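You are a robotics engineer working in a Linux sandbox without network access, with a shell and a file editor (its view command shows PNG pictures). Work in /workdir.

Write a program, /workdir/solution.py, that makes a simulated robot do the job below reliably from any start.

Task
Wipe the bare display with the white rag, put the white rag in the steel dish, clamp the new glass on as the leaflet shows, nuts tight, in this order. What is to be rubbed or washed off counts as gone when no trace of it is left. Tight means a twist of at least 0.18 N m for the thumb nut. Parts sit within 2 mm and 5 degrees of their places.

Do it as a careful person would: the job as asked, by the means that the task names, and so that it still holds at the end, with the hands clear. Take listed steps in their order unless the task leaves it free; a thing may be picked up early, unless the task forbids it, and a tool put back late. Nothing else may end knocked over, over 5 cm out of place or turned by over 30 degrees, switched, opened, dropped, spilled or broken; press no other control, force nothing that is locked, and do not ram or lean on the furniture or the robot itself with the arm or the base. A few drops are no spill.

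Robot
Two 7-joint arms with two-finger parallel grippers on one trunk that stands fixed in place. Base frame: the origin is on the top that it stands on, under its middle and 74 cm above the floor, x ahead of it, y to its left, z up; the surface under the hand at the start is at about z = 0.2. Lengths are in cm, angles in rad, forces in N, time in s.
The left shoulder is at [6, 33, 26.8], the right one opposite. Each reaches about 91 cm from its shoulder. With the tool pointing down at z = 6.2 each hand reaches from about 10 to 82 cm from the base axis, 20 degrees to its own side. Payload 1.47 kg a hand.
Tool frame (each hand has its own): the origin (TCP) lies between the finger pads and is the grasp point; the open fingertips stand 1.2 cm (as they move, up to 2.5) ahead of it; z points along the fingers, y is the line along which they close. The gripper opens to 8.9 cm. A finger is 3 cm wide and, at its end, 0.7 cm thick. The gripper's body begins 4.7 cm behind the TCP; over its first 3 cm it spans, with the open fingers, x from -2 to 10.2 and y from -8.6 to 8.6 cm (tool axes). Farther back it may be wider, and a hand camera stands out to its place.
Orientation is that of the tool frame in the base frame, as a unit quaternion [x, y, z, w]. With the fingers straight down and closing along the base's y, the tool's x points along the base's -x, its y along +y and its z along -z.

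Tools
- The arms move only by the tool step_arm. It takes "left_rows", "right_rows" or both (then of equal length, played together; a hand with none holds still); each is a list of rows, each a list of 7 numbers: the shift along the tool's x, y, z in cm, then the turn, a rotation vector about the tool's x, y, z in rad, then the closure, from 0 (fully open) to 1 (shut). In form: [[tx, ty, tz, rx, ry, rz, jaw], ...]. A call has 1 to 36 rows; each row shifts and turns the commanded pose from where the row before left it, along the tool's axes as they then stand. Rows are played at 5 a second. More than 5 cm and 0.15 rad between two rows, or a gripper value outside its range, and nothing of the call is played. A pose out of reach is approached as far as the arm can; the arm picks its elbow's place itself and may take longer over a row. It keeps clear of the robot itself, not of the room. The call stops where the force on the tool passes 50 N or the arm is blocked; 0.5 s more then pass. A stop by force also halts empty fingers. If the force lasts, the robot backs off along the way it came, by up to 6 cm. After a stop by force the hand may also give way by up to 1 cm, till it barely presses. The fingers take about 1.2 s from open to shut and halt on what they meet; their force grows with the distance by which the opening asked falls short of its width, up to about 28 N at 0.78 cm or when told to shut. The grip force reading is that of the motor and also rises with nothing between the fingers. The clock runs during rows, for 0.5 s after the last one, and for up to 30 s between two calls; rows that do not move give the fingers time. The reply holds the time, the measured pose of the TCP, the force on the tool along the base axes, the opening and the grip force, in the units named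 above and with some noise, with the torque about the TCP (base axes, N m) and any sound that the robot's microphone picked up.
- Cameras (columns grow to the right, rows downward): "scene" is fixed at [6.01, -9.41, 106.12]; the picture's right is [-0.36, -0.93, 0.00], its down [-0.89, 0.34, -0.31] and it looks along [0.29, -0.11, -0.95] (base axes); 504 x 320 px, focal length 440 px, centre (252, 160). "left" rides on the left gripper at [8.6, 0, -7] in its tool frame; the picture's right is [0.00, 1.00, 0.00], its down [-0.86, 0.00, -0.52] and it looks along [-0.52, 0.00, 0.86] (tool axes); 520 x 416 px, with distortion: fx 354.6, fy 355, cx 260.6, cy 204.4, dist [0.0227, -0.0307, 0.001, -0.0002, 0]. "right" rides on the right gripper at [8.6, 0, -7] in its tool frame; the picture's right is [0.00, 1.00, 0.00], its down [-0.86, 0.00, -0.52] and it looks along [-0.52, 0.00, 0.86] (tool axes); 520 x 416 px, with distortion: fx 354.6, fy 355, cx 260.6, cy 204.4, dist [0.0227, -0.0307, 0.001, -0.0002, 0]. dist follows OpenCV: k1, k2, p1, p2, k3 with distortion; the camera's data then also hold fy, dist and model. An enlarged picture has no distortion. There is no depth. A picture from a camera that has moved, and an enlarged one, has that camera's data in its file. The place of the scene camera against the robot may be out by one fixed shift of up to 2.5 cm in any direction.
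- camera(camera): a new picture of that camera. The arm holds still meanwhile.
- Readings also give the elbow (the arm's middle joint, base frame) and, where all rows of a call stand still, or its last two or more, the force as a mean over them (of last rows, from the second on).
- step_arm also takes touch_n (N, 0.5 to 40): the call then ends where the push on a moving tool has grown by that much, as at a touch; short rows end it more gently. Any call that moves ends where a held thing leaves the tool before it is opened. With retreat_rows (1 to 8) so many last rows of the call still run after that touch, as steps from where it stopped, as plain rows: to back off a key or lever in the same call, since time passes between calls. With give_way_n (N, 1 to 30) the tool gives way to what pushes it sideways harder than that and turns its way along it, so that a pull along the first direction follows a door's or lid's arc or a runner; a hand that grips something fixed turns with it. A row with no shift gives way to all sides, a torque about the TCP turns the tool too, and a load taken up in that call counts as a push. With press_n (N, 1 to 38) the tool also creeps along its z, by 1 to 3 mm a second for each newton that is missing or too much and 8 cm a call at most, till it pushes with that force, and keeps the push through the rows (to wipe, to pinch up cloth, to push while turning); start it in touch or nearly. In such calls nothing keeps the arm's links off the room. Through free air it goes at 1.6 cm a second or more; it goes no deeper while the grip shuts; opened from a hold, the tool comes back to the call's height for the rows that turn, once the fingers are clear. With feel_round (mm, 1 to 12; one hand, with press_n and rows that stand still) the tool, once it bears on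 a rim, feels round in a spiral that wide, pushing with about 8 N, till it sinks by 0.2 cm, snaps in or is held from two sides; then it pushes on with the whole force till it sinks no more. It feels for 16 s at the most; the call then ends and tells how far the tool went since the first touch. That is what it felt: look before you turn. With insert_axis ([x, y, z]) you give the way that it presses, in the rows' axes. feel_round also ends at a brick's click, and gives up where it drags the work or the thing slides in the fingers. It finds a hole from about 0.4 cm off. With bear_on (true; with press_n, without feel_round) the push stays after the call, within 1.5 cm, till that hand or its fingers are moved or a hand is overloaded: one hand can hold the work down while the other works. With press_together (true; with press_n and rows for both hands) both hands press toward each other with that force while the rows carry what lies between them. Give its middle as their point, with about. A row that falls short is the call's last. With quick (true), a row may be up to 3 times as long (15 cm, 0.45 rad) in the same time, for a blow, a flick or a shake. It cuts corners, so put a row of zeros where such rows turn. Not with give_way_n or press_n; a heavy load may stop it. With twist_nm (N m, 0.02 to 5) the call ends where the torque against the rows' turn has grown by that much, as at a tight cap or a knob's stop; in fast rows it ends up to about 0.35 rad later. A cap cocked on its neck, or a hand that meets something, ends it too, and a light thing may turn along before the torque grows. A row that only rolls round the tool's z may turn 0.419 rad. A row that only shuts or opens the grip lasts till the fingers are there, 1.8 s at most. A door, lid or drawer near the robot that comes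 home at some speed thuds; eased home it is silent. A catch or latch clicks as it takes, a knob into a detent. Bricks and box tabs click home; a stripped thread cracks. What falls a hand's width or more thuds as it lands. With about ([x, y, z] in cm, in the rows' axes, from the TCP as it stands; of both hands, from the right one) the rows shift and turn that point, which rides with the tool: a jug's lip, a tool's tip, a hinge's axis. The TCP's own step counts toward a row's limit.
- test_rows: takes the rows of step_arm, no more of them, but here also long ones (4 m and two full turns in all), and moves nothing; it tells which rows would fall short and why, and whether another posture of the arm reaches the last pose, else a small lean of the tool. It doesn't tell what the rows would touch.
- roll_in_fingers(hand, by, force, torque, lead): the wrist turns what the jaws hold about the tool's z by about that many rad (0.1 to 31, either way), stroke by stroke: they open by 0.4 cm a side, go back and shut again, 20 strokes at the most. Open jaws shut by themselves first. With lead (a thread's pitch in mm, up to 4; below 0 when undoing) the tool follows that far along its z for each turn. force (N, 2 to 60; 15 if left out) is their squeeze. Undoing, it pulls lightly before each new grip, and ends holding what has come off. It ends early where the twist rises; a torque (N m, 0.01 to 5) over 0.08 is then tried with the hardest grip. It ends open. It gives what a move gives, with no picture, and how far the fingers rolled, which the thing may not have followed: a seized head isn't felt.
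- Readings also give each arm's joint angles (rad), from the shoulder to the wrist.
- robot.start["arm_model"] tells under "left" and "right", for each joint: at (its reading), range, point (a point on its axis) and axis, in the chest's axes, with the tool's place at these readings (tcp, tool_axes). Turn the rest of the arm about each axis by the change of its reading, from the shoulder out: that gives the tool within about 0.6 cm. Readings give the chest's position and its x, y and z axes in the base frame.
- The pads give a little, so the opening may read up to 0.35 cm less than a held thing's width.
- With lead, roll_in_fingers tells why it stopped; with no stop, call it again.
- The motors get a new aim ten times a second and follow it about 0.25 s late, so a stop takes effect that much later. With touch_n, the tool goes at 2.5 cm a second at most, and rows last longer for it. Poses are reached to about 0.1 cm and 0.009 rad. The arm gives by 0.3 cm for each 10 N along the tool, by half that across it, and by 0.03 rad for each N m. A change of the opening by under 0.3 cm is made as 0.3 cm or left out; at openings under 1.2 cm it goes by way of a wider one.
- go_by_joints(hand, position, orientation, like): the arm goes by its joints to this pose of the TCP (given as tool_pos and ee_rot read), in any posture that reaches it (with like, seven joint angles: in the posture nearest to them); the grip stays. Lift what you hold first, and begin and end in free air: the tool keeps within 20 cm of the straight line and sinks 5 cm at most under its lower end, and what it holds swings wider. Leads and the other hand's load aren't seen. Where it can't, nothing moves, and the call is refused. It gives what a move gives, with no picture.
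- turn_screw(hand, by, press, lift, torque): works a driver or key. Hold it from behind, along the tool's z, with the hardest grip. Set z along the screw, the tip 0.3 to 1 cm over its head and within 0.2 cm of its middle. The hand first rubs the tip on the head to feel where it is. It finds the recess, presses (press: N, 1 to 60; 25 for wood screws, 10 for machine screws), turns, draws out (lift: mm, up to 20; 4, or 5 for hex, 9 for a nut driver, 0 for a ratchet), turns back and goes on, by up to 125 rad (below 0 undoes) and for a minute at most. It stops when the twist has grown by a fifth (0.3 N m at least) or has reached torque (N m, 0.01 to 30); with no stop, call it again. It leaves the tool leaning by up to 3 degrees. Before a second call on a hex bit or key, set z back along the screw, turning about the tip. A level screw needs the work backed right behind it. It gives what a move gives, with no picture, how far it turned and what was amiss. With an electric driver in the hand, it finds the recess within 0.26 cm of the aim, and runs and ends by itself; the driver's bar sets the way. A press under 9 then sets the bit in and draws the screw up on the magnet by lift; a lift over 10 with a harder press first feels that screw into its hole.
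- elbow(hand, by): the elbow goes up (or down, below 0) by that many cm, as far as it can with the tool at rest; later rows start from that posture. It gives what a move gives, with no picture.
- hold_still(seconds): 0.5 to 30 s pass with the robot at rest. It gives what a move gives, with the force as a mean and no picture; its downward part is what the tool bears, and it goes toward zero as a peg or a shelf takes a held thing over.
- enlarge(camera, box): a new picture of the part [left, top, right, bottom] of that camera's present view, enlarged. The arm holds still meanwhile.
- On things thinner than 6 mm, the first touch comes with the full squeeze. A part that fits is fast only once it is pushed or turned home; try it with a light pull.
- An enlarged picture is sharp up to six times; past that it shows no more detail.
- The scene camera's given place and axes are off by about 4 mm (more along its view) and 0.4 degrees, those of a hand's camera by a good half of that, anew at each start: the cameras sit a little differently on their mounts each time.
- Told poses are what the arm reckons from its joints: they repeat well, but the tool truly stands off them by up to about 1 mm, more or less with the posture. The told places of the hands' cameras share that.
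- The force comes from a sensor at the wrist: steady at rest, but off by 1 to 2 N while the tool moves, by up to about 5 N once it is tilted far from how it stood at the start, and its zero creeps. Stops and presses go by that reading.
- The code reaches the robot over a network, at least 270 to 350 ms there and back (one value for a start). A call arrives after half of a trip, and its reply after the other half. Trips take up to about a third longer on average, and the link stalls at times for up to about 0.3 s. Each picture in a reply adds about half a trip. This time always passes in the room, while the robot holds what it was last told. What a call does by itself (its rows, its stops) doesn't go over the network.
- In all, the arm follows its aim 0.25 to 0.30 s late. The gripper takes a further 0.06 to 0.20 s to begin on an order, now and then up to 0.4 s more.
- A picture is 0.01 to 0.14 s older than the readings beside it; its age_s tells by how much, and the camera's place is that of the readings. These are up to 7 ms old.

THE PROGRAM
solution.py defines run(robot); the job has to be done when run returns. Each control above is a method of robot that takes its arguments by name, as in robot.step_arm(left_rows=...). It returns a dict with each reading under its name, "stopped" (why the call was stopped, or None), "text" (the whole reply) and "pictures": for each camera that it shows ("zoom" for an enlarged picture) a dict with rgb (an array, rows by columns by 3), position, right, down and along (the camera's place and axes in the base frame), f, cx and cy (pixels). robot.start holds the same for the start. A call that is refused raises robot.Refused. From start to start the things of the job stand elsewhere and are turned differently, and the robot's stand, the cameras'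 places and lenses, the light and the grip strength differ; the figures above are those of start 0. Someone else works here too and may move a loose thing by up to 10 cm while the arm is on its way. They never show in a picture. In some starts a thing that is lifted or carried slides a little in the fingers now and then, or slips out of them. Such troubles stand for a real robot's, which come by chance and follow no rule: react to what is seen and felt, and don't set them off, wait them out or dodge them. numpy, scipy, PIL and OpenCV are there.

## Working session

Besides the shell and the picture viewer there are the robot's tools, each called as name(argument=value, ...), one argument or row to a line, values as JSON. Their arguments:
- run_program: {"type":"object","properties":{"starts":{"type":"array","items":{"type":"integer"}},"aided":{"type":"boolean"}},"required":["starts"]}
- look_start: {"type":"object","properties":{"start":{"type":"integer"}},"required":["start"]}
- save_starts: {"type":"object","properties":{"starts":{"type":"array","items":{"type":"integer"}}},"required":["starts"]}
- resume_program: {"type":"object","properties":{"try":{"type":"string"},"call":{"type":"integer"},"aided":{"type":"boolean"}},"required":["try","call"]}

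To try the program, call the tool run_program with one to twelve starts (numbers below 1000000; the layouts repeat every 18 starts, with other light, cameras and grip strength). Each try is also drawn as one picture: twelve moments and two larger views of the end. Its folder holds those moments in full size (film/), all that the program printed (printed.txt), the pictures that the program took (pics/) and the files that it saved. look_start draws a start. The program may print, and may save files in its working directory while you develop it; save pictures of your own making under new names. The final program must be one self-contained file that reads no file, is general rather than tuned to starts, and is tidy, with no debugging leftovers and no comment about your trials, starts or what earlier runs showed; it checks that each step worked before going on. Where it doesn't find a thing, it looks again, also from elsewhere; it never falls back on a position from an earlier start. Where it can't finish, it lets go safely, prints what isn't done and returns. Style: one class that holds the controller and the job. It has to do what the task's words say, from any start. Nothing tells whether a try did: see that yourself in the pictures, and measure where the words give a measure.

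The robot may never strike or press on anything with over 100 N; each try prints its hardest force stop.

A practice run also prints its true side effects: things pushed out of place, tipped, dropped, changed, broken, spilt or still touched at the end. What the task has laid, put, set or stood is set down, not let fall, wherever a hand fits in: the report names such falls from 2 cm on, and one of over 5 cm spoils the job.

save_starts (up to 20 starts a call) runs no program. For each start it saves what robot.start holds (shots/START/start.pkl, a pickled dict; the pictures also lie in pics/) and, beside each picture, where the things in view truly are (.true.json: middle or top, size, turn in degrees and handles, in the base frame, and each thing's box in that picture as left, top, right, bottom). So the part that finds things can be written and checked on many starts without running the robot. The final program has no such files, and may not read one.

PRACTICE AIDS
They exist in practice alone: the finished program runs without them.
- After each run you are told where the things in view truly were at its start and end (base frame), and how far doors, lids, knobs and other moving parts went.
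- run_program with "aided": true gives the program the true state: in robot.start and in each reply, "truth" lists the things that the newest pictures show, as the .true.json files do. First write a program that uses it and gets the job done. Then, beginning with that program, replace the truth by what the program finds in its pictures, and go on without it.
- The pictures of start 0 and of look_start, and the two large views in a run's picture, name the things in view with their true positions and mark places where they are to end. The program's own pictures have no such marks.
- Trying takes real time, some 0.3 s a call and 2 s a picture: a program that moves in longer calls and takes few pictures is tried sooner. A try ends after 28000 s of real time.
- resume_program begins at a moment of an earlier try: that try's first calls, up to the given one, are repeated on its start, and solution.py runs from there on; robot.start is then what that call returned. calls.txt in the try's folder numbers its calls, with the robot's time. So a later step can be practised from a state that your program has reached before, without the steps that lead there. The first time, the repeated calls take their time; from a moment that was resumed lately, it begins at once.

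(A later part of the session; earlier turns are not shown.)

View /workdir/dev/m.png

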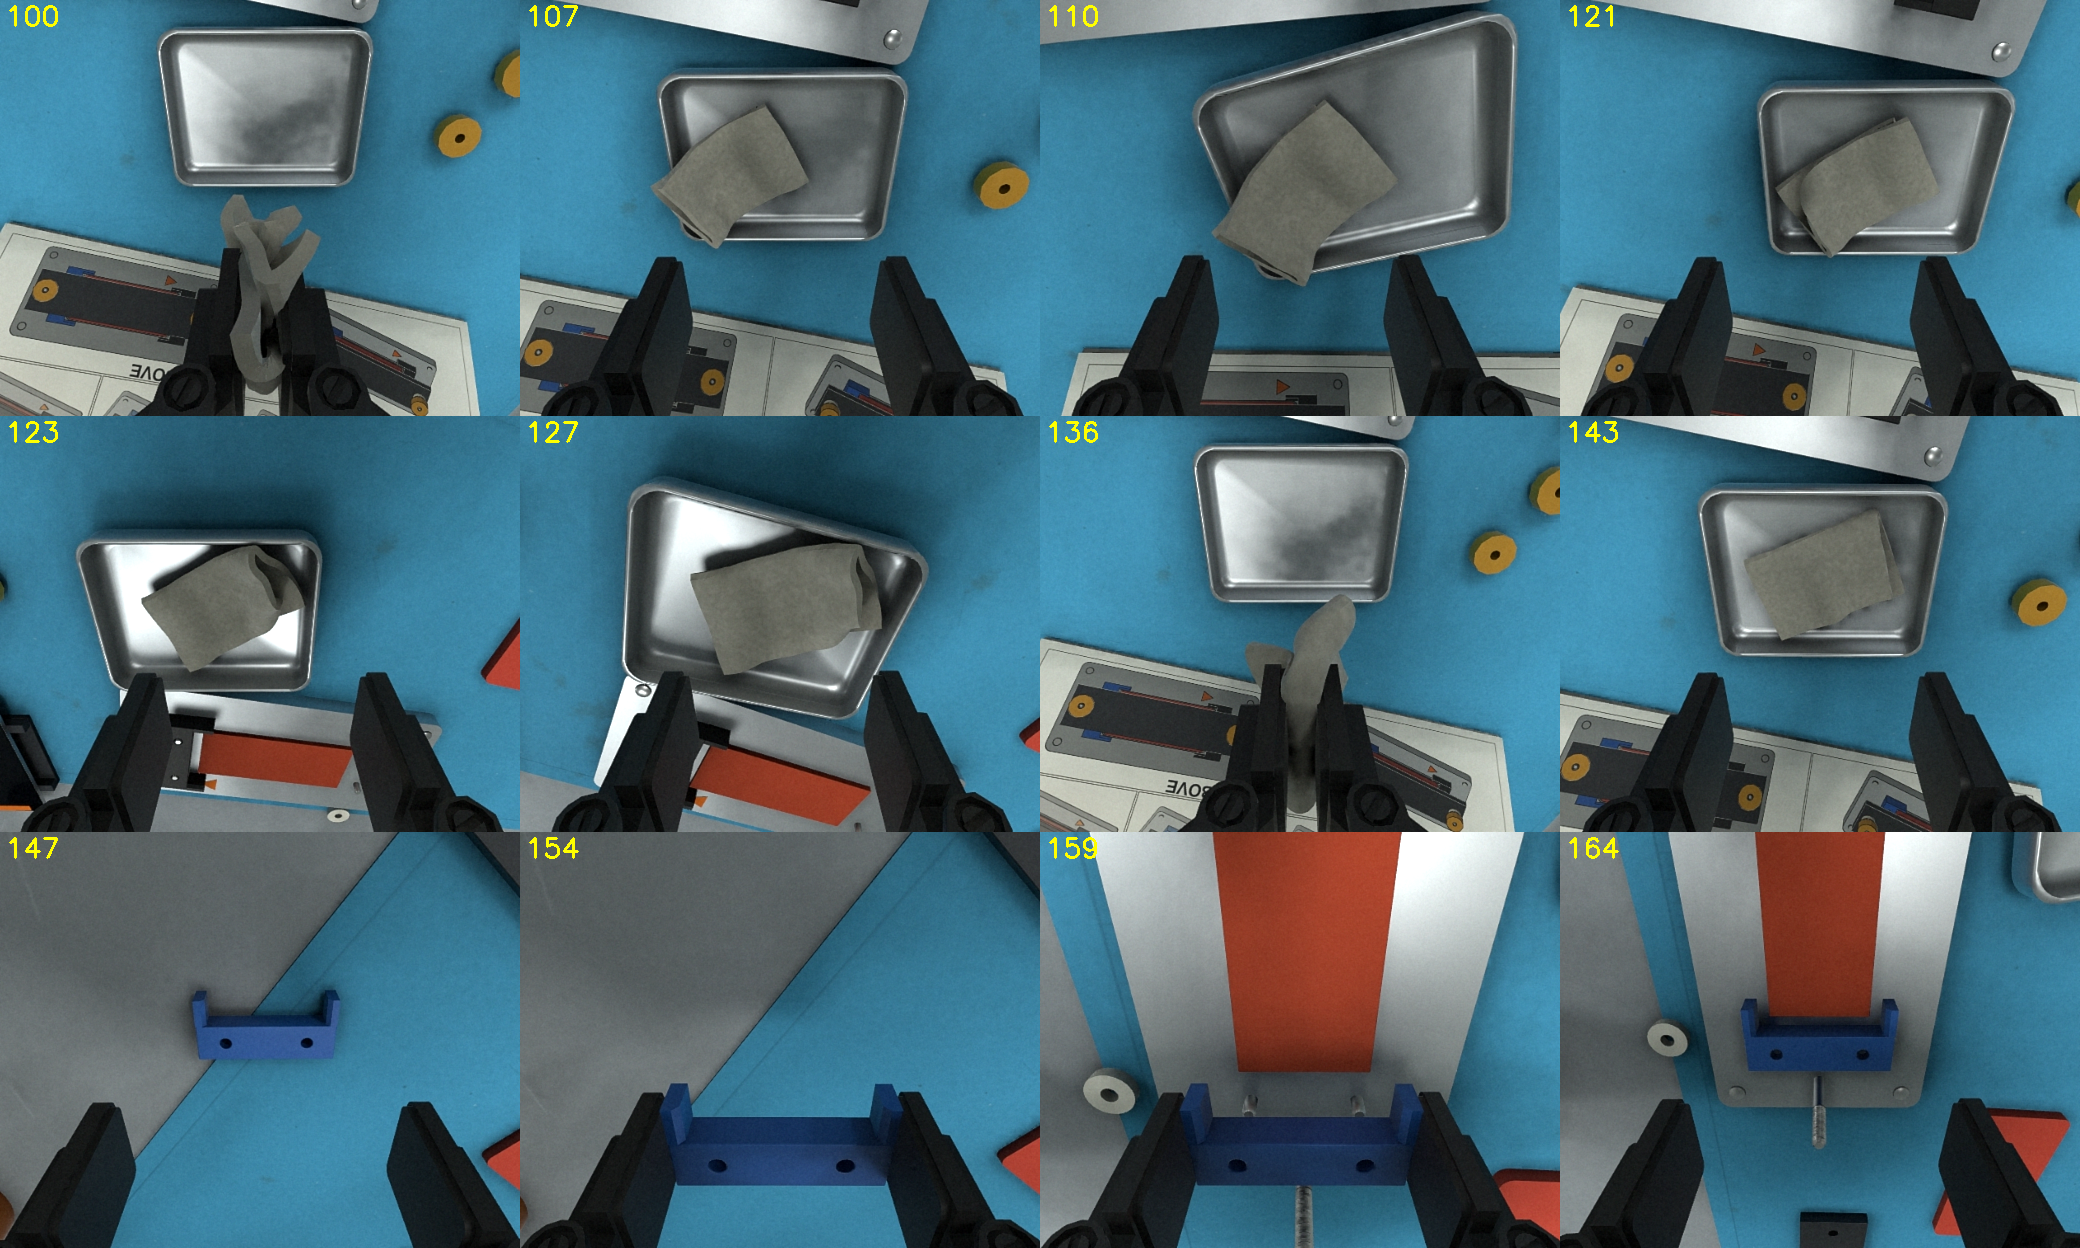

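run_program(
  starts=[612,613,614,615,616,617,636,637,638,639,640,641],
)

```text
start 612: the program ran to its end; ended at 890 s after 280 calls; force stops 0; side effects: none; picture: runs/045_start612/film.png
truly, at the start (base frame, cm): white rag middle [38.9, -31.4, 1.5], its own corners [[40.5, -28.7, 2.2], [41.4, -29.4, 1.6], [41.2, -29.4, 1.0], [39.9, -29.1, 0.5]], 31% lying open; bare display middle [25.2, -6.4, 1.5], turned -3.0 degrees; dish top [41.5, -19.8, 0.6], turned -90.0 degrees; end guide middle [29.3, -68.9, 0.7], turned 98.0 degrees; cover glass middle [25.8, 4.6, 1.4], turned -3.0 degrees; silicone pad middle [39.5, -45.8, 0.6], turned 40.0 degrees; pressure plate middle [19.2, -51.3, 0.6], turned 13.0 degrees; nylon washer middle [39.6, -36.8, 0.5], turned -12.0 degrees; nylon washer middle [34.6, -54.9, 0.5], turned 113.0 degrees; thumb nut middle [47.2, -4.2, 0.9], turned 62.0 degrees; thumb nut middle [42.7, 9.1, 0.9], turned -75.0 degrees; steel dish middle [41.5, -19.8, 1.3], turned -90.0 degrees; glass rest middle [25.6, -0.4, 0.8], turned -93.0 degrees; leaflet middle [61.4, -36.8, 13.5], turned -101.0 degrees
truly, at the end (base frame, cm): white rag middle [42.6, -20.8, 1.4], its own corners [[42.6, -25.0, 0.9], [41.7, -25.5, 1.6], [38.1, -19.1, 1.0], [40.1, -17.8, 0.9]], 58% lying open; bare display middle [27.9, -25.0, 2.0], turned -90.0 degrees; dish top [41.5, -19.8, 0.6], turned -90.0 degrees; end guide middle [27.9, -31.6, 2.0], turned -90.0 degrees; silicone pad middle [27.8, -25.1, 2.6], turned 90.0 degrees; pressure plate middle [28.0, -25.0, 3.3], turned 90.0 degrees; thumb nut middle [28.0, -34.6, 5.0], turned 146.0 degrees; thumb nut middle [28.0, -15.4, 4.9], turned 85.0 degrees
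The job is done.

start 613: the program ran to its end; ended at 945 s after 290 calls; force stops 0; side effects: none; picture: runs/045_start613/film.png
truly, at the start (base frame, cm): white rag middle [38.9, -26.3, 1.5], its own corners [[40.6, -23.7, 2.2], [41.4, -24.4, 1.6], [41.2, -24.4, 1.0], [39.9, -24.1, 0.5]], 31% lying open; bare display middle [27.8, 4.2, 1.5], turned -7.0 degrees; dish top [41.5, -14.8, 0.6], turned -90.0 degrees; end guide middle [29.5, -52.3, 0.8], turned -50.0 degrees; cover glass middle [29.2, 15.1, 1.4], turned -7.0 degrees; silicone pad middle [44.2, -38.4, 0.6], turned -108.0 degrees; pressure plate middle [19.9, -42.7, 0.6], turned -97.0 degrees; nylon washer middle [52.5, -52.1, 0.5], turned 175.0 degrees; nylon washer middle [36.6, -57.0, 0.5], turned 56.0 degrees; thumb nut middle [40.3, 7.3, 0.9], turned -169.0 degrees; thumb nut middle [45.6, -4.8, 0.9], turned -149.0 degrees; steel dish middle [41.5, -14.8, 1.3], turned -90.0 degrees; glass rest middle [28.6, 10.1, 0.8], turned -97.0 degrees; leaflet middle [64.0, -27.3, 13.5], turned -98.0 degrees
truly, at the end (base frame, cm): white rag middle [40.8, -15.3, 1.3], its own corners [[43.2, -11.3, 1.7], [42.8, -11.9, 2.8], [43.1, -18.9, 1.9], [43.6, -18.8, 1.2]], 55% lying open; dish top [41.5, -14.8, 0.6], turned -90.0 degrees; silicone pad middle [28.1, -19.9, 2.6], turned -91.0 degrees; pressure plate middle [27.9, -20.0, 3.3], turned -90.0 degrees; thumb nut middle [28.0, -10.4, 4.9], turned -18.0 degrees; thumb nut middle [28.0, -29.6, 5.0], turned -25.0 degrees; glass rest middle [28.6, 10.1, 0.8], turned -97.0 degrees
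The job is done.

start 614: the program ran to its end; ended at 1288 s after 406 calls; force stops 0; side effects: none; picture: runs/045_start614/film.png
truly, at the start (base frame, cm): white rag middle [38.9, -26.3, 1.5], its own corners [[40.6, -23.7, 2.2], [41.4, -24.4, 1.6], [41.2, -24.4, 1.0], [39.9, -24.1, 0.5]], 31% lying open; bare display middle [35.2, -1.9, 1.5], turned 10.0 degrees; dish top [43.8, -14.9, 0.6], turned 91.0 degrees; end guide middle [33.5, -56.5, 0.8], turned -88.0 degrees; cover glass middle [33.2, 8.9, 1.4], turned 10.0 degrees; silicone pad middle [37.1, -40.1, 0.6], turned -91.0 degrees; nylon washer middle [35.1, -49.5, 0.5], turned 21.0 degrees; nylon washer middle [49.0, -32.1, 0.5], turned 99.0 degrees; thumb nut middle [46.5, -4.2, 0.9], turned 55.0 degrees; thumb nut middle [20.2, -12.3, 0.9], turned 162.0 degrees; glass rest middle [34.1, 4.0, 0.8], turned -80.0 degrees; steel dish middle [43.8, -14.9, 1.3], turned 91.0 degrees; leaflet middle [65.0, -17.5, 13.5], turned -95.0 degrees
truly, at the end (base frame, cm): white rag middle [43.7, -15.3, 1.3], its own corners [[46.9, -11.8, 1.4], [46.2, -12.0, 2.5], [45.4, -19.1, 2.0], [45.7, -19.4, 1.2]], 55% lying open; bare display middle [28.0, -20.0, 2.0], turned -90.0 degrees; dish top [43.8, -14.9, 0.6], turned 91.0 degrees; silicone pad middle [28.0, -20.0, 2.6], turned -90.0 degrees; pressure plate middle [28.0, -19.9, 3.3], turned -90.0 degrees; nylon washer middle [28.0, -10.3, 4.0], turned 55.0 degrees; thumb nut middle [28.0, -10.4, 4.9], turned -115.0 degrees; stock carton middle [65.1, 31.4, 7.5], turned 3.0 degrees; stock carton middle [65.3, 31.7, 4.5], turned 0.0 degrees
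Mishap: the pad slipped out of the fingers.
The job is done.

start 615: the program ran to its end; ended at 887 s after 277 calls; force stops 0; side effects: none; picture: runs/045_start615/film.png
truly, at the start (base frame, cm): white rag middle [38.9, -26.3, 1.5], its own corners [[40.6, -23.7, 2.2], [41.4, -24.4, 1.6], [41.2, -24.4, 1.0], [39.9, -24.1, 0.5]], 31% lying open; bare display middle [30.9, 2.0, 1.5], turned 15.0 degrees; dish top [42.5, -16.5, 0.6], turned 175.0 degrees; cover glass middle [28.0, 12.6, 1.4], turned 15.0 degrees; silicone pad middle [35.2, -41.1, 0.6], turned -68.0 degrees; pressure plate middle [21.7, -45.0, 0.6], turned -90.0 degrees; nylon washer middle [42.0, -7.1, 0.5], turned -74.0 degrees; nylon washer middle [47.0, -25.6, 0.5], turned -15.0 degrees; thumb nut middle [45.0, -35.9, 0.9], turned 165.0 degrees; thumb nut middle [46.1, 0.9, 0.9], turned -15.0 degrees; glass rest middle [29.3, 7.8, 0.8], turned -75.0 degrees; leaflet middle [63.2, -24.7, 13.5], turned -83.0 degrees; steel dish middle [42.5, -16.5, 1.3], turned 175.0 degrees
truly, at the end (base frame, cm): white rag middle [40.5, -16.9, 1.4], its own corners [[37.1, -13.8, 1.6], [37.4, -14.2, 2.8], [44.3, -15.0, 1.6], [44.4, -15.1, 0.9]], 52% lying open; bare display middle [28.0, -20.1, 2.0], turned -90.0 degrees; dish top [42.5, -16.5, 0.6], turned 175.0 degrees; end guide middle [28.0, -26.6, 2.0], turned -90.0 degrees; cover glass middle [28.0, -20.0, 2.2], turned 90.0 degrees; silicone pad middle [27.9, -20.0, 2.6], turned -90.0 degrees; pressure plate middle [28.0, -19.9, 3.4], turned -90.0 degrees; nylon washer middle [28.0, -10.3, 3.9], turned -104.0 degrees; nylon washer middle [28.0, -29.5, 4.1], turned -22.0 degrees; thumb nut middle [28.0, -29.6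, 5.0], turned -160.0 degrees; thumb nut middle [28.0, -10.4, 4.9], turned 79.0 degrees; stock carton middle [65.1, 31.4, 7.5], turned 3.0 degrees; stock carton middle [65.3, 31.7, 4.5], turned 0.0 degrees
The job is done.

start 616: the program ran to its end; ended at 882 s after 287 calls; force stops 0; side effects: none; picture: runs/045_start616/film.png
truly, at the start (base frame, cm): white rag middle [38.9, -31.4, 1.5], its own corners [[40.5, -28.7, 2.2], [41.4, -29.4, 1.6], [41.2, -29.4, 1.0], [39.9, -29.1, 0.5]], 31% lying open; bare display middle [20.9, -7.6, 1.5], turned -4.0 degrees; dish top [41.5, -19.8, 0.6], turned -90.0 degrees; end guide middle [42.7, -59.5, 0.8], turned -178.0 degrees; cover glass middle [21.8, 3.4, 1.4], turned -4.0 degrees; silicone pad middle [40.4, -43.2, 0.6], turned 169.0 degrees; pressure plate middle [20.1, -56.4, 0.6], turned 10.0 degrees; nylon washer middle [26.3, -67.7, 0.5], turned -171.0 degrees; nylon washer middle [45.2, -67.3, 0.5], turned 40.0 degrees; thumb nut middle [19.1, -19.7, 0.7], turned 140.0 degrees; thumb nut middle [41.8, 7.6, 0.9], turned 42.0 degrees; glass rest middle [21.4, -1.6, 0.8], turned -94.0 degrees; steel dish middle [41.5, -19.8, 1.3], turned -90.0 degrees; leaflet middle [62.8, -18.5, 13.5], turned -90.0 degrees
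truly, at the end (base frame, cm): white rag middle [42.1, -19.8, 1.5], its own corners [[41.1, -23.4, 0.9], [40.0, -24.4, 1.2], [37.9, -17.2, 0.9], [41.3, -15.7, 1.0]], 60% lying open; bare display middle [28.0, -25.0, 2.0], turned -90.0 degrees; dish top [41.5, -19.8, 0.6], turned -90.0 degrees; end guide middle [28.0, -31.6, 2.0], turned -90.0 degrees; cover glass middle [28.0, -25.1, 2.2], turned -90.0 degrees; silicone pad middle [28.0, -25.1, 2.6], turned 90.0 degrees; pressure plate middle [28.0, -24.9, 3.3], turned 90.0 degrees; thumb nut middle [28.0, -34.6, 5.0], turned -145.0 degrees; thumb nut middle [28.0, -15.4, 4.9], turned -150.0 degrees
The job is done.

start 617: the program ran to its end; ended at 945 s after 307 calls; force stops 0; side effects: none; picture: runs/045_start617/film.png
truly, at the start (base frame, cm): white rag middle [38.9, -26.3, 1.5], its own corners [[40.6, -23.7, 2.2], [41.4, -24.4, 1.6], [41.2, -24.4, 1.0], [39.9, -24.1, 0.5]], 31% lying open; bare display middle [23.1, -2.0, 1.5], turned -16.0 degrees; dish top [42.9, -11.6, 0.6], turned 78.0 degrees; end guide middle [48.1, -54.6, 0.8], turned 160.0 degrees; cover glass middle [26.1, 8.6, 1.4], turned -16.0 degrees; silicone pad middle [37.7, -39.7, 0.6], turned -85.0 degrees; pressure plate middle [19.5, -45.9, 0.6], turned -97.0 degrees; nylon washer middle [45.0, -24.9, 0.5], turned 22.0 degrees; nylon washer middle [35.7, -64.8, 0.3], turned -153.0 degrees; thumb nut middle [26.2, 20.7, 0.9], turned -111.0 degrees; thumb nut middle [39.9, 11.8, 0.9], turned -20.0 degrees; leaflet middle [63.4, -11.7, 13.5], turned -83.0 degrees; steel dish middle [42.9, -11.6, 1.3], turned 78.0 degrees; glass rest middle [24.7, 3.8, 0.8], turned -106.0 degrees
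truly, at the end (base frame, cm): white rag middle [43.6, -9.6, 1.5], its own corners [[47.8, -7.5, 2.0], [47.2, -8.3, 2.8], [43.1, -14.1, 1.5], [44.0, -13.7, 1.1]], 54% lying open; dish top [42.9, -11.6, 0.6], turned 78.0 degrees; end guide middle [28.0, -26.6, 2.0], turned -90.0 degrees; cover glass middle [28.0, -20.0, 2.2], turned -90.0 degrees; silicone pad middle [28.1, -20.0, 2.6], turned -90.0 degrees; pressure plate middle [27.9, -20.0, 3.3], turned -90.0 degrees; nylon washer middle [28.0, -10.3, 4.0], turned 8.0 degrees; thumb nut middle [28.0, -10.4, 4.9], turned -75.0 degrees; thumb nut middle [28.0, -29.6, 5.0], turned 35.0 degrees; stock carton middle [65.1, 31.4, 7.5], turned 3.0 degrees; stock carton middle [65.3, 31.7, 4.5], turned 0.0 degrees
Mishap: the fingers met something at the end guide.
Mishap: the nut could not be turned: it turns too hard, or the strokes slip, at about 0.19 N m.
The job is done.

start 636: the program ran to its end; ended at 932 s after 285 calls; force stops 0; side effects: none; picture: runs/045_start636/film.png
truly, at the start (base frame, cm): white rag middle [33.9, -31.4, 1.5], its own corners [[35.5, -28.7, 2.2], [36.4, -29.4, 1.6], [36.2, -29.4, 1.0], [34.9, -29.1, 0.5]], 31% lying open; bare display middle [17.1, -1.6, 1.5], turned 1.0 degrees; dish top [36.5, -19.8, 0.6], turned -90.0 degrees; end guide middle [42.0, -62.2, 0.8], turned -79.0 degrees; cover glass middle [16.9, 9.4, 1.4], turned 1.0 degrees; silicone pad middle [24.5, -44.9, 0.6], turned -82.0 degrees; pressure plate middle [15.4, -61.6, 0.6], turned -177.0 degrees; nylon washer middle [33.1, -43.6, 0.5], turned 71.0 degrees; thumb nut middle [32.8, -3.9, 0.9], turned 105.0 degrees; thumb nut middle [27.8, 0.9, 0.9], turned 0.0 degrees; leaflet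 middle [57.5, -16.5, 13.5], turned -85.0 degrees; steel dish middle [36.5, -19.8, 1.3], turned -90.0 degrees; stock carton middle [60.1, 26.4, 7.5], turned 3.0 degrees; stock carton middle [60.3, 26.7, 4.5], turned 0.0 degrees; stock carton middle [60.5, 27.0, 1.5], turned -2.0 degrees; glass rest middle [17.0, 4.4, 0.8], turned -89.0 degrees
truly, at the end (base frame, cm): white rag middle [36.6, -17.9, 1.5], its own corners [[40.2, -15.0, 2.0], [39.7, -15.7, 2.9], [37.1, -22.3, 1.7], [37.8, -21.9, 1.2]], 54% lying open; bare display middle [23.0, -25.0, 2.0], turned -90.0 degrees; dish top [36.5, -19.8, 0.6], turned -90.0 degrees; end guide middle [23.0, -31.6, 2.0], turned -90.0 degrees; cover glass middle [23.0, -25.1, 2.2], turned 90.0 degrees; silicone pad middle [23.0, -25.0, 2.6], turned -90.0 degrees; pressure plate middle [22.9, -25.0, 3.3], turned -90.0 degrees; thumb nut middle [23.0, -34.6, 4.9], turned 59.0 degrees; thumb nut middle [23.0, -15.4, 4.9], turned -115.0 degrees; stock carton middle [60.1, 26.4, 7.5], turned 3.0 degrees; stock carton middle [60.3, 26.7, 4.5], turned 0.0 degrees; stock carton middle [60.5, 27.0, 1.5], turned -2.0 degrees; steel dish middle [36.5, -19.8, 1.3], turned -90.0 degrees
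The job is done.

start 637: the program ran to its end; ended at 880 s after 283 calls; force stops 0; side effects: none; picture: runs/045_start637/film.png
truly, at the start (base frame, cm): white rag middle [38.9, -21.4, 1.5], its own corners [[40.6, -18.7, 2.2], [41.4, -19.4, 1.6], [41.2, -19.4, 1.0], [39.9, -19.1, 0.5]], 31% lying open; bare display middle [29.6, 9.2, 1.5], turned 23.0 degrees; dish top [41.5, -9.8, 0.6], turned -90.0 degrees; end guide middle [23.1, -55.1, 0.8], turned -136.0 degrees; cover glass middle [25.2, 19.3, 1.4], turned 23.0 degrees; silicone pad middle [38.8, -32.7, 0.6], turned -115.0 degrees; pressure plate middle [19.7, -34.1, 0.6], turned -88.0 degrees; nylon washer middle [44.5, -44.9, 0.5], turned 93.0 degrees; nylon washer middle [31.8, -49.5, 0.5], turned -41.0 degrees; thumb nut middle [33.5, 0.3, 0.9], turned 75.0 degrees; thumb nut middle [42.0, 7.1, 0.9], turned 33.0 degrees; leaflet middle [65.3, -14.0, 13.5], turned -94.0 degrees; steel dish middle [41.5, -9.8, 1.3], turned -90.0 degrees; glass rest middle [27.2, 14.7, 0.8], turned -67.0 degrees
truly, at the end (base frame, cm): white rag middle [41.3, -11.4, 1.9], its own corners [[44.7, -9.7, 3.2], [42.9, -12.0, 2.7], [43.3, -14.2, 1.7], [43.8, -14.3, 1.0]], 40% lying open; dish top [41.5, -9.8, 0.6], turned -90.0 degrees; end guide middle [28.0, -21.6, 2.0], turned -90.0 degrees; silicone pad middle [28.0, -15.1, 2.6], turned -90.0 degrees; pressure plate middle [28.0, -15.1, 3.3], turned -90.0 degrees; thumb nut middle [28.0, -24.6, 5.0], turned -169.0 degrees; thumb nut middle [28.0, -5.4, 4.9], turned -141.0 degrees; glass rest middle [27.2, 14.7, 0.8], turned -67.0 degrees; stock carton middle [65.1, 36.4, 7.5], turned 3.0 degrees; stock carton middle [65.3, 36.7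, 4.5], turned 0.0 degrees; stock carton middle [65.5, 37.0, 1.5], turned -2.0 degrees
The job is done.

start 638: the program ran to its end; ended at 909 s after 300 calls; force stops 0; side effects: none; picture: runs/045_start638/film.png
truly, at the start (base frame, cm): white rag middle [38.9, -26.3, 1.5], its own corners [[40.6, -23.7, 2.2], [41.4, -24.4, 1.6], [41.2, -24.4, 1.0], [39.9, -24.1, 0.5]], 31% lying open; bare display middle [24.1, -0.9, 1.5], turned -14.0 degrees; dish top [42.5, -8.4, 0.6], turned -179.0 degrees; end guide middle [44.4, -33.3, 0.8], turned 25.0 degrees; cover glass middle [26.8, 9.8, 1.4], turned -14.0 degrees; silicone pad middle [40.2, -44.1, 0.6], turned -22.0 degrees; pressure plate middle [19.6, -54.9, 0.6], turned -121.0 degrees; nylon washer middle [38.1, -60.6, 0.5], turned 148.0 degrees; nylon washer middle [32.7, -52.2, 0.5], turned -69.0 degrees; thumb nut middle [20.1, -14.6, 0.9], turned 91.0 degrees; thumb nut middle [40.5, 4.5, 0.9], turned 125.0 degrees; steel dish middle [42.5, -8.4, 1.3], turned -179.0 degrees; leaflet middle [64.2, -18.0, 13.5], turned -98.0 degrees; glass rest middle [25.6, 4.9, 0.8], turned -104.0 degrees
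truly, at the end (base frame, cm): white rag middle [44.4, -7.9, 1.4], its own corners [[47.8, -11.1, 1.7], [46.5, -10.8, 3.3], [39.9, -9.2, 1.4], [40.7, -9.7, 1.0]], 54% lying open; bare display middle [28.0, -20.0, 2.0], turned -90.0 degrees; dish top [42.5, -8.4, 0.6], turned -179.0 degrees; end guide middle [28.0, -26.5, 2.0], turned -90.0 degrees; silicone pad middle [28.0, -19.9, 2.6], turned -90.0 degrees; pressure plate middle [28.0, -20.0, 3.4], turned -90.0 degrees; thumb nut middle [28.0, -29.6, 5.0], turned -166.0 degrees; thumb nut middle [28.0, -10.4, 4.9], turned -59.0 degrees
Mishap: the fingers did not close on the washer.
The job is done.

start 639: the program ran to its end; ended at 1027 s after 361 calls; force stops 0; side effects: none; picture: runs/045_start639/film.png
truly, at the start (base frame, cm): white rag middle [38.9, -31.4, 1.5], its own corners [[40.5, -28.7, 2.2], [41.4, -29.4, 1.6], [41.2, -29.4, 1.0], [39.9, -29.1, 0.5]], 31% lying open; bare display middle [23.6, -3.2, 1.5], turned 10.0 degrees; dish top [39.6, -18.7, 0.6], turned -80.0 degrees; end guide middle [42.3, -67.3, 0.8], turned 36.0 degrees; cover glass middle [21.6, 7.6, 1.4], turned 10.0 degrees; silicone pad middle [39.8, -43.8, 0.6], turned -94.0 degrees; pressure plate middle [28.7, -59.0, 0.6], turned 88.0 degrees; nylon washer middle [53.3, -44.5, 0.5], turned -148.0 degrees; thumb nut middle [34.4, -3.4, 0.9], turned 92.0 degrees; thumb nut middle [38.9, -5.5, 0.9], turned -86.0 degrees; leaflet middle [63.9, -17.6, 13.5], turned -96.0 degrees; steel dish middle [39.6, -18.7, 1.3], turned -80.0 degrees; glass rest middle [22.5, 2.7, 0.8], turned -80.0 degrees
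truly, at the end (base frame, cm): white rag middle [40.7, -20.5, 1.6], its own corners [[40.0, -24.7, 2.9], [39.4, -24.3, 2.9], [37.0, -17.6, 1.7], [37.3, -18.5, 1.0]], 54% lying open; bare display middle [28.0, -25.1, 2.0], turned -90.0 degrees; dish top [39.6, -18.7, 0.6], turned -80.0 degrees; end guide middle [28.0, -31.6, 2.0], turned -90.0 degrees; cover glass middle [28.0, -25.1, 2.2], turned 90.0 degrees; silicone pad middle [28.0, -25.0, 2.6], turned -90.0 degrees; pressure plate middle [28.0, -25.0, 3.3], turned 90.0 degrees; nylon washer middle [28.1, -15.4, 4.0], turned -23.0 degrees; thumb nut middle [28.0, -15.4, 4.9], turned -109.0 degrees; thumb nut middle [28.0, -34.6, 5.0], turned 45.0 degrees
Mishap: the end guide hangs askew in the fingers.
Mishap: the end guide slipped out of the fingers.
Mishap: the end guide slipped out of the fingers.
Mishap: the pad slipped out of the fingers.
The job is done.

start 640: the program ran to its end; ended at 1089 s after 354 calls; force stops 0; side effects: none; picture: runs/045_start640/film.png
truly, at the start (base frame, cm): white rag middle [38.9, -26.4, 1.5], its own corners [[40.5, -23.7, 2.2], [41.4, -24.4, 1.6], [41.2, -24.4, 1.0], [39.9, -24.1, 0.5]], 31% lying open; bare display middle [27.9, 0.8, 1.5], turned 24.0 degrees; dish top [41.5, -14.8, 0.6], turned -90.0 degrees; end guide middle [41.0, -42.4, 0.8], turned -4.0 degrees; cover glass middle [23.5, 10.8, 1.4], turned 24.0 degrees; silicone pad middle [32.8, -41.3, 0.6], turned -96.0 degrees; pressure plate middle [22.6, -53.2, 0.6], turned 103.0 degrees; nylon washer middle [49.6, -32.9, 0.5], turned -119.0 degrees; nylon washer middle [31.8, -57.8, 0.5], turned -159.0 degrees; thumb nut middle [43.4, 9.8, 0.9], turned -111.0 degrees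; thumb nut middle [40.5, -2.2, 0.9], turned 111.0 degrees; steel dish middle [41.5, -14.8, 1.3], turned -90.0 degrees; glass rest middle [25.5, 6.3, 0.8], turned -66.0 degrees; leaflet middle [65.1, -22.6, 13.5], turned -93.0 degrees
truly, at the end (base frame, cm): white rag middle [41.3, -15.7, 1.3], its own corners [[44.3, -12.2, 1.5], [43.9, -12.7, 2.6], [42.8, -19.7, 1.7], [43.4, -19.6, 1.0]], 55% lying open; dish top [41.5, -14.8, 0.6], turned -90.0 degrees; end guide middle [28.0, -26.5, 2.0], turned -91.0 degrees; silicone pad middle [28.0, -20.0, 2.6], turned -90.0 degrees; pressure plate middle [28.0, -20.0, 3.3], turned 90.0 degrees; nylon washer middle [28.0, -10.4, 4.0], turned 146.0 degrees; thumb nut middle [28.0, -10.4, 4.9], turned 103.0 degrees; thumb nut middle [28.0, -29.6, 5.0], turned 82.0 degrees; stock carton middle [65.1, 31.4, 7.5], turned 3.0 degrees; stock carton middle [65.3, 31.7, 4.5], turned 0.0 degrees
Mishap: the pad slipped out of the fingers.
Mishap: the pressure plate slipped out of the fingers.
Mishap: the pressure plate slipped out of the fingers.
Mishap: the fingers did not close on the washer.
Mishap: the nut slipped out of the fingers.
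The job is done.

start 641: the program ran to its end; ended at 912 s after 283 calls; force stops 0; side effects: none; picture: runs/045_start641/film.png
truly, at the start (base frame, cm): white rag middle [38.9, -26.3, 1.5], its own corners [[40.6, -23.7, 2.2], [41.4, -24.4, 1.6], [41.2, -24.4, 1.0], [39.9, -24.1, 0.5]], 31% lying open; bare display middle [20.2, 2.6, 1.5], turned -13.0 degrees; dish top [41.5, -14.8, 0.6], turned -90.0 degrees; end guide middle [35.1, -59.5, 0.8], turned -66.0 degrees; cover glass middle [22.6, 13.3, 1.4], turned -13.0 degrees; silicone pad middle [45.2, -41.6, 0.6], turned 129.0 degrees; pressure plate middle [19.6, -58.3, 0.6], turned 133.0 degrees; nylon washer middle [21.1, -38.6, 0.5], turned 57.0 degrees; nylon washer middle [48.1, -56.0, 0.5], turned 157.0 degrees; thumb nut middle [36.7, 17.2, 0.9], turned 102.0 degrees; thumb nut middle [22.1, -6.9, 0.9], turned -56.0 degrees; steel dish middle [41.5, -14.8, 1.3], turned -90.0 degrees; glass rest middle [21.5, 8.5, 0.8], turned -103.0 degrees
truly, at the end (base frame, cm): white rag middle [41.7, -13.0, 1.5], its own corners [[45.6, -10.4, 2.0], [45.1, -10.8, 2.8], [42.1, -17.3, 1.6], [42.6, -17.1, 1.1]], 53% lying open; dish top [41.5, -14.8, 0.6], turned -90.0 degrees; end guide middle [28.0, -26.6, 2.0], turned -90.0 degrees; silicone pad middle [28.0, -20.0, 2.6], turned 90.0 degrees; pressure plate middle [28.0, -19.9, 3.3], turned 90.0 degrees; nylon washer middle [27.9, -10.4, 4.0], turned 111.0 degrees; thumb nut middle [28.0, -10.4, 4.9], turned 101.0 degrees; thumb nut middle [28.0, -29.6, 4.9], turned -76.0 degrees; stock carton middle [65.1, 31.4, 7.5], turned 3.0 degrees; stock carton middle [65.3, 31.7, 4.5], turned 0.0 degrees
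The job is done.
```

```bash
cd /workdir; md5sum solution.py; wc -l solution.py; python3 -m py_compile solution.py && echo compiled; grep -n -i -E "truth|open\(|pickle|imwrite|imread|start [0-9]|trial|debug" solution.py | head -20; ls -d */ ; ls tries 2>/dev/null | tail -30; cat dev/g7.py
```

```text
46f6cb75dcd82d9c160404837d0f301e  solution.py
1731 solution.py
compiled
1299:            trial = Record(**{**vars(thing), "pose": spot, "failed": [], "misses": 0})
1300:            onward = None if goals is None else self.plan(trial, goals)
__pycache__/
dev/
pics/
runs/
shots/
src/
start0/
from g1 import *
import re
def faces(run):
    fs=sorted(glob.glob(f'/workdir/runs/{run}/pics/*_left.png')+glob.glob(f'/workdir/runs/{run}/pics/*_right.png'))
    j=offjob(); found=[]; pose=None
    for f in fs[2:]:
        n=int(os.path.basename(f)[:3]); v=pload(j,run,n,opening=1.0)
        if abs(v.tool[2,3]-21)>0.5: continue
        s=sightings([v],DISPLAY,level(*v.tool[:2,3],1.3),9.0)[0]
        if s.support>0.6: found.append((n,v,s.pose))
    return found
rows=[]
for run in sorted(glob.glob('/workdir/runs/%s_*'%sys.argv[1])):
    run=os.path.basename(run); F=faces(run); x,y=np.meshgrid(np.arange(-6.4,6.4,0.05),np.arange(-3,3,0.05)); ims=[]
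    for n,v,p in F[:2]+F[-2:]:
        im=sample(v.rgb,project(v,apply(p,np.stack([x,y,0*x+0.3],-1)))); im=np.clip(cv2.GaussianBlur(im,(0,0),1.2)*4,0,255).astype(np.uint8)[...,::-1].copy()
        cv2.putText(im,'%s %d'%(run[-3:],n),(3,14),0,0.45,(0,255,255),1); ims.append(im)
    rows+=ims; print(run,[f[0] for f in F],flush=True)
grid(rows,8)
```

```bash
cd /workdir/dev; python3 g7.py 045; ls -la m.png; cat pp.py
```

```text
045_start612 [60, 71, 73, 83, 85, 98]
045_start613 [59, 62, 72, 75, 88, 98, 100]
045_start614 [56, 58, 69, 71, 82, 84, 95, 97]
045_start615 [57, 60, 71, 73, 84, 86, 97, 99]
045_start616 [83, 85, 95, 110]
045_start617 [59, 62, 72, 75, 85, 88, 98, 100]
045_start636 [60, 62, 72, 75, 85, 88, 98, 100]
045_start637 [60, 71, 73, 84, 86, 97, 99]
045_start638 [57, 59, 70, 72, 83, 85, 95, 97]
045_start639 [60, 73, 85, 98]
045_start640 [59, 61, 72, 74, 85, 87, 98, 100]
045_start641 [57, 60, 70, 73, 86, 96, 98]
-rw-r--r-- 1 agent agent 2043641 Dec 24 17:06 m.png
import cv2,sys,glob,numpy as np
run=sys.argv[1]; cols=int(sys.argv[2]); ims=[]
for n in sys.argv[3:]:
    f=glob.glob(f'/workdir/runs/{run}/pics/{int(n):03d}_*.png')[0]; im=np.clip(cv2.imread(f)*1.3,0,255).astype(np.uint8)
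    cv2.putText(im,n,(5,25),0,0.9,(0,255,255),2); ims.append(im)
while len(ims)%cols: ims.append(ims[0]*0)
cv2.imwrite('/workdir/dev/m.png',np.vstack([np.hstack(ims[i:i+cols]) for i in range(0,len(ims),cols)]))
```

View /workdir/dev/m.png

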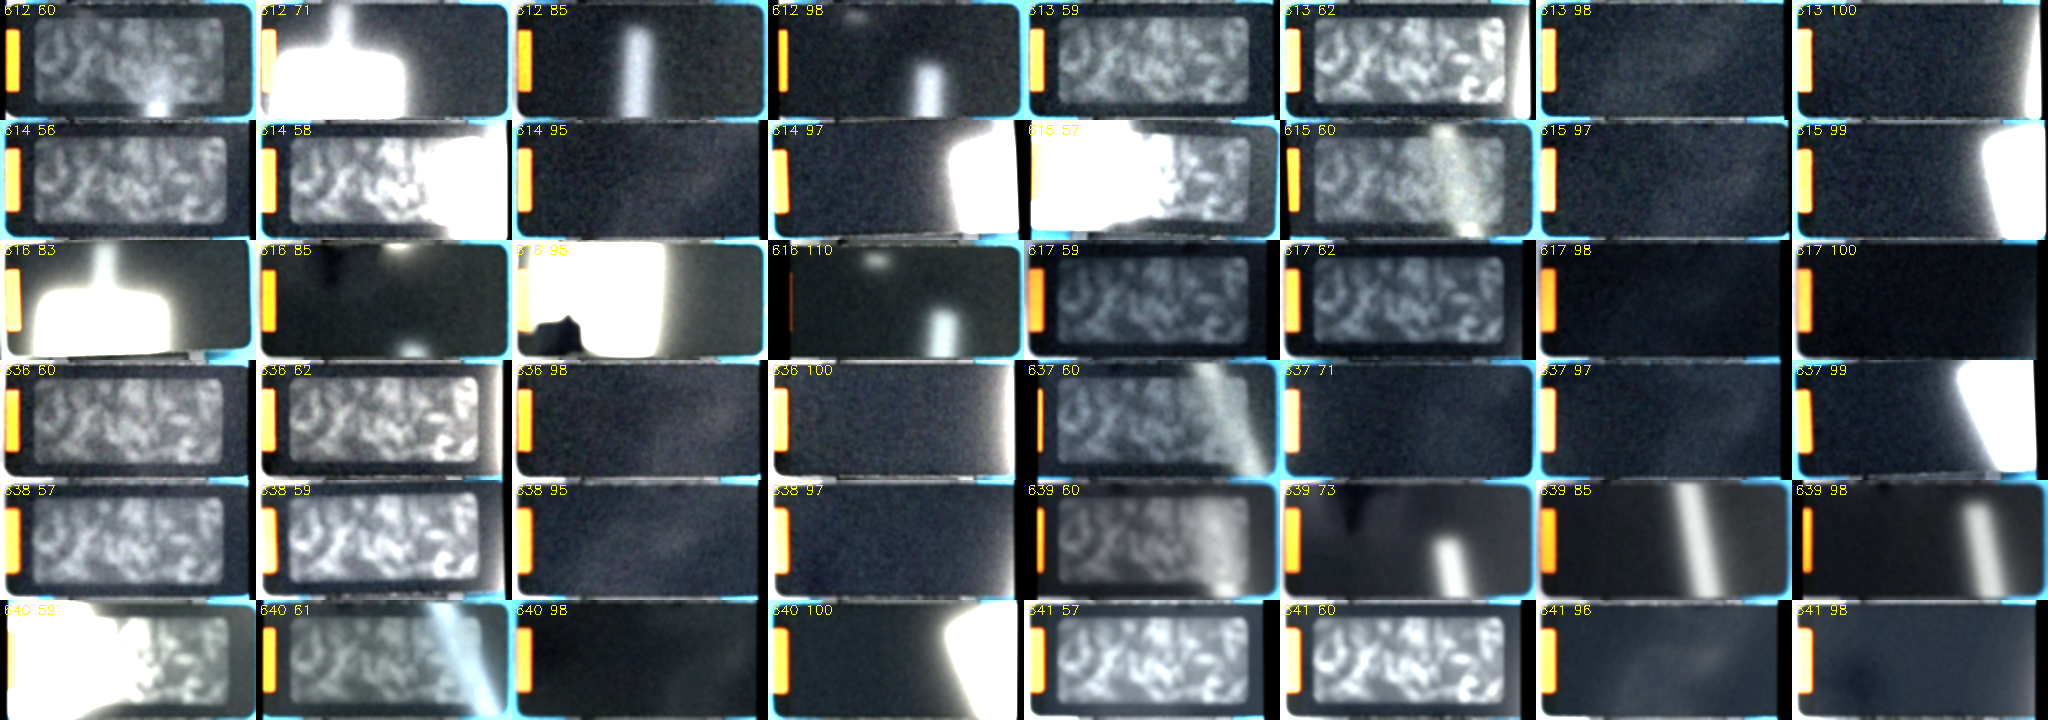

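```bash
cd /workdir/runs; ls | tail -26; ls 045_start612; cat 045_start612/printed.txt; grep -n "open(" ../solution.py
```

```text
043_start579
043_start580
044_start600
044_start601
044_start602
044_start603
044_start604
044_start605
044_start606
044_start607
044_start608
044_start609
044_start610
044_start611
045_start612
045_start613
045_start614
045_start615
045_start616
045_start617
045_start636
045_start637
045_start638
045_start639
045_start640
045_start641
calls.txt
film
film.png
pics
printed.txt
solution.py
The job is done.
```

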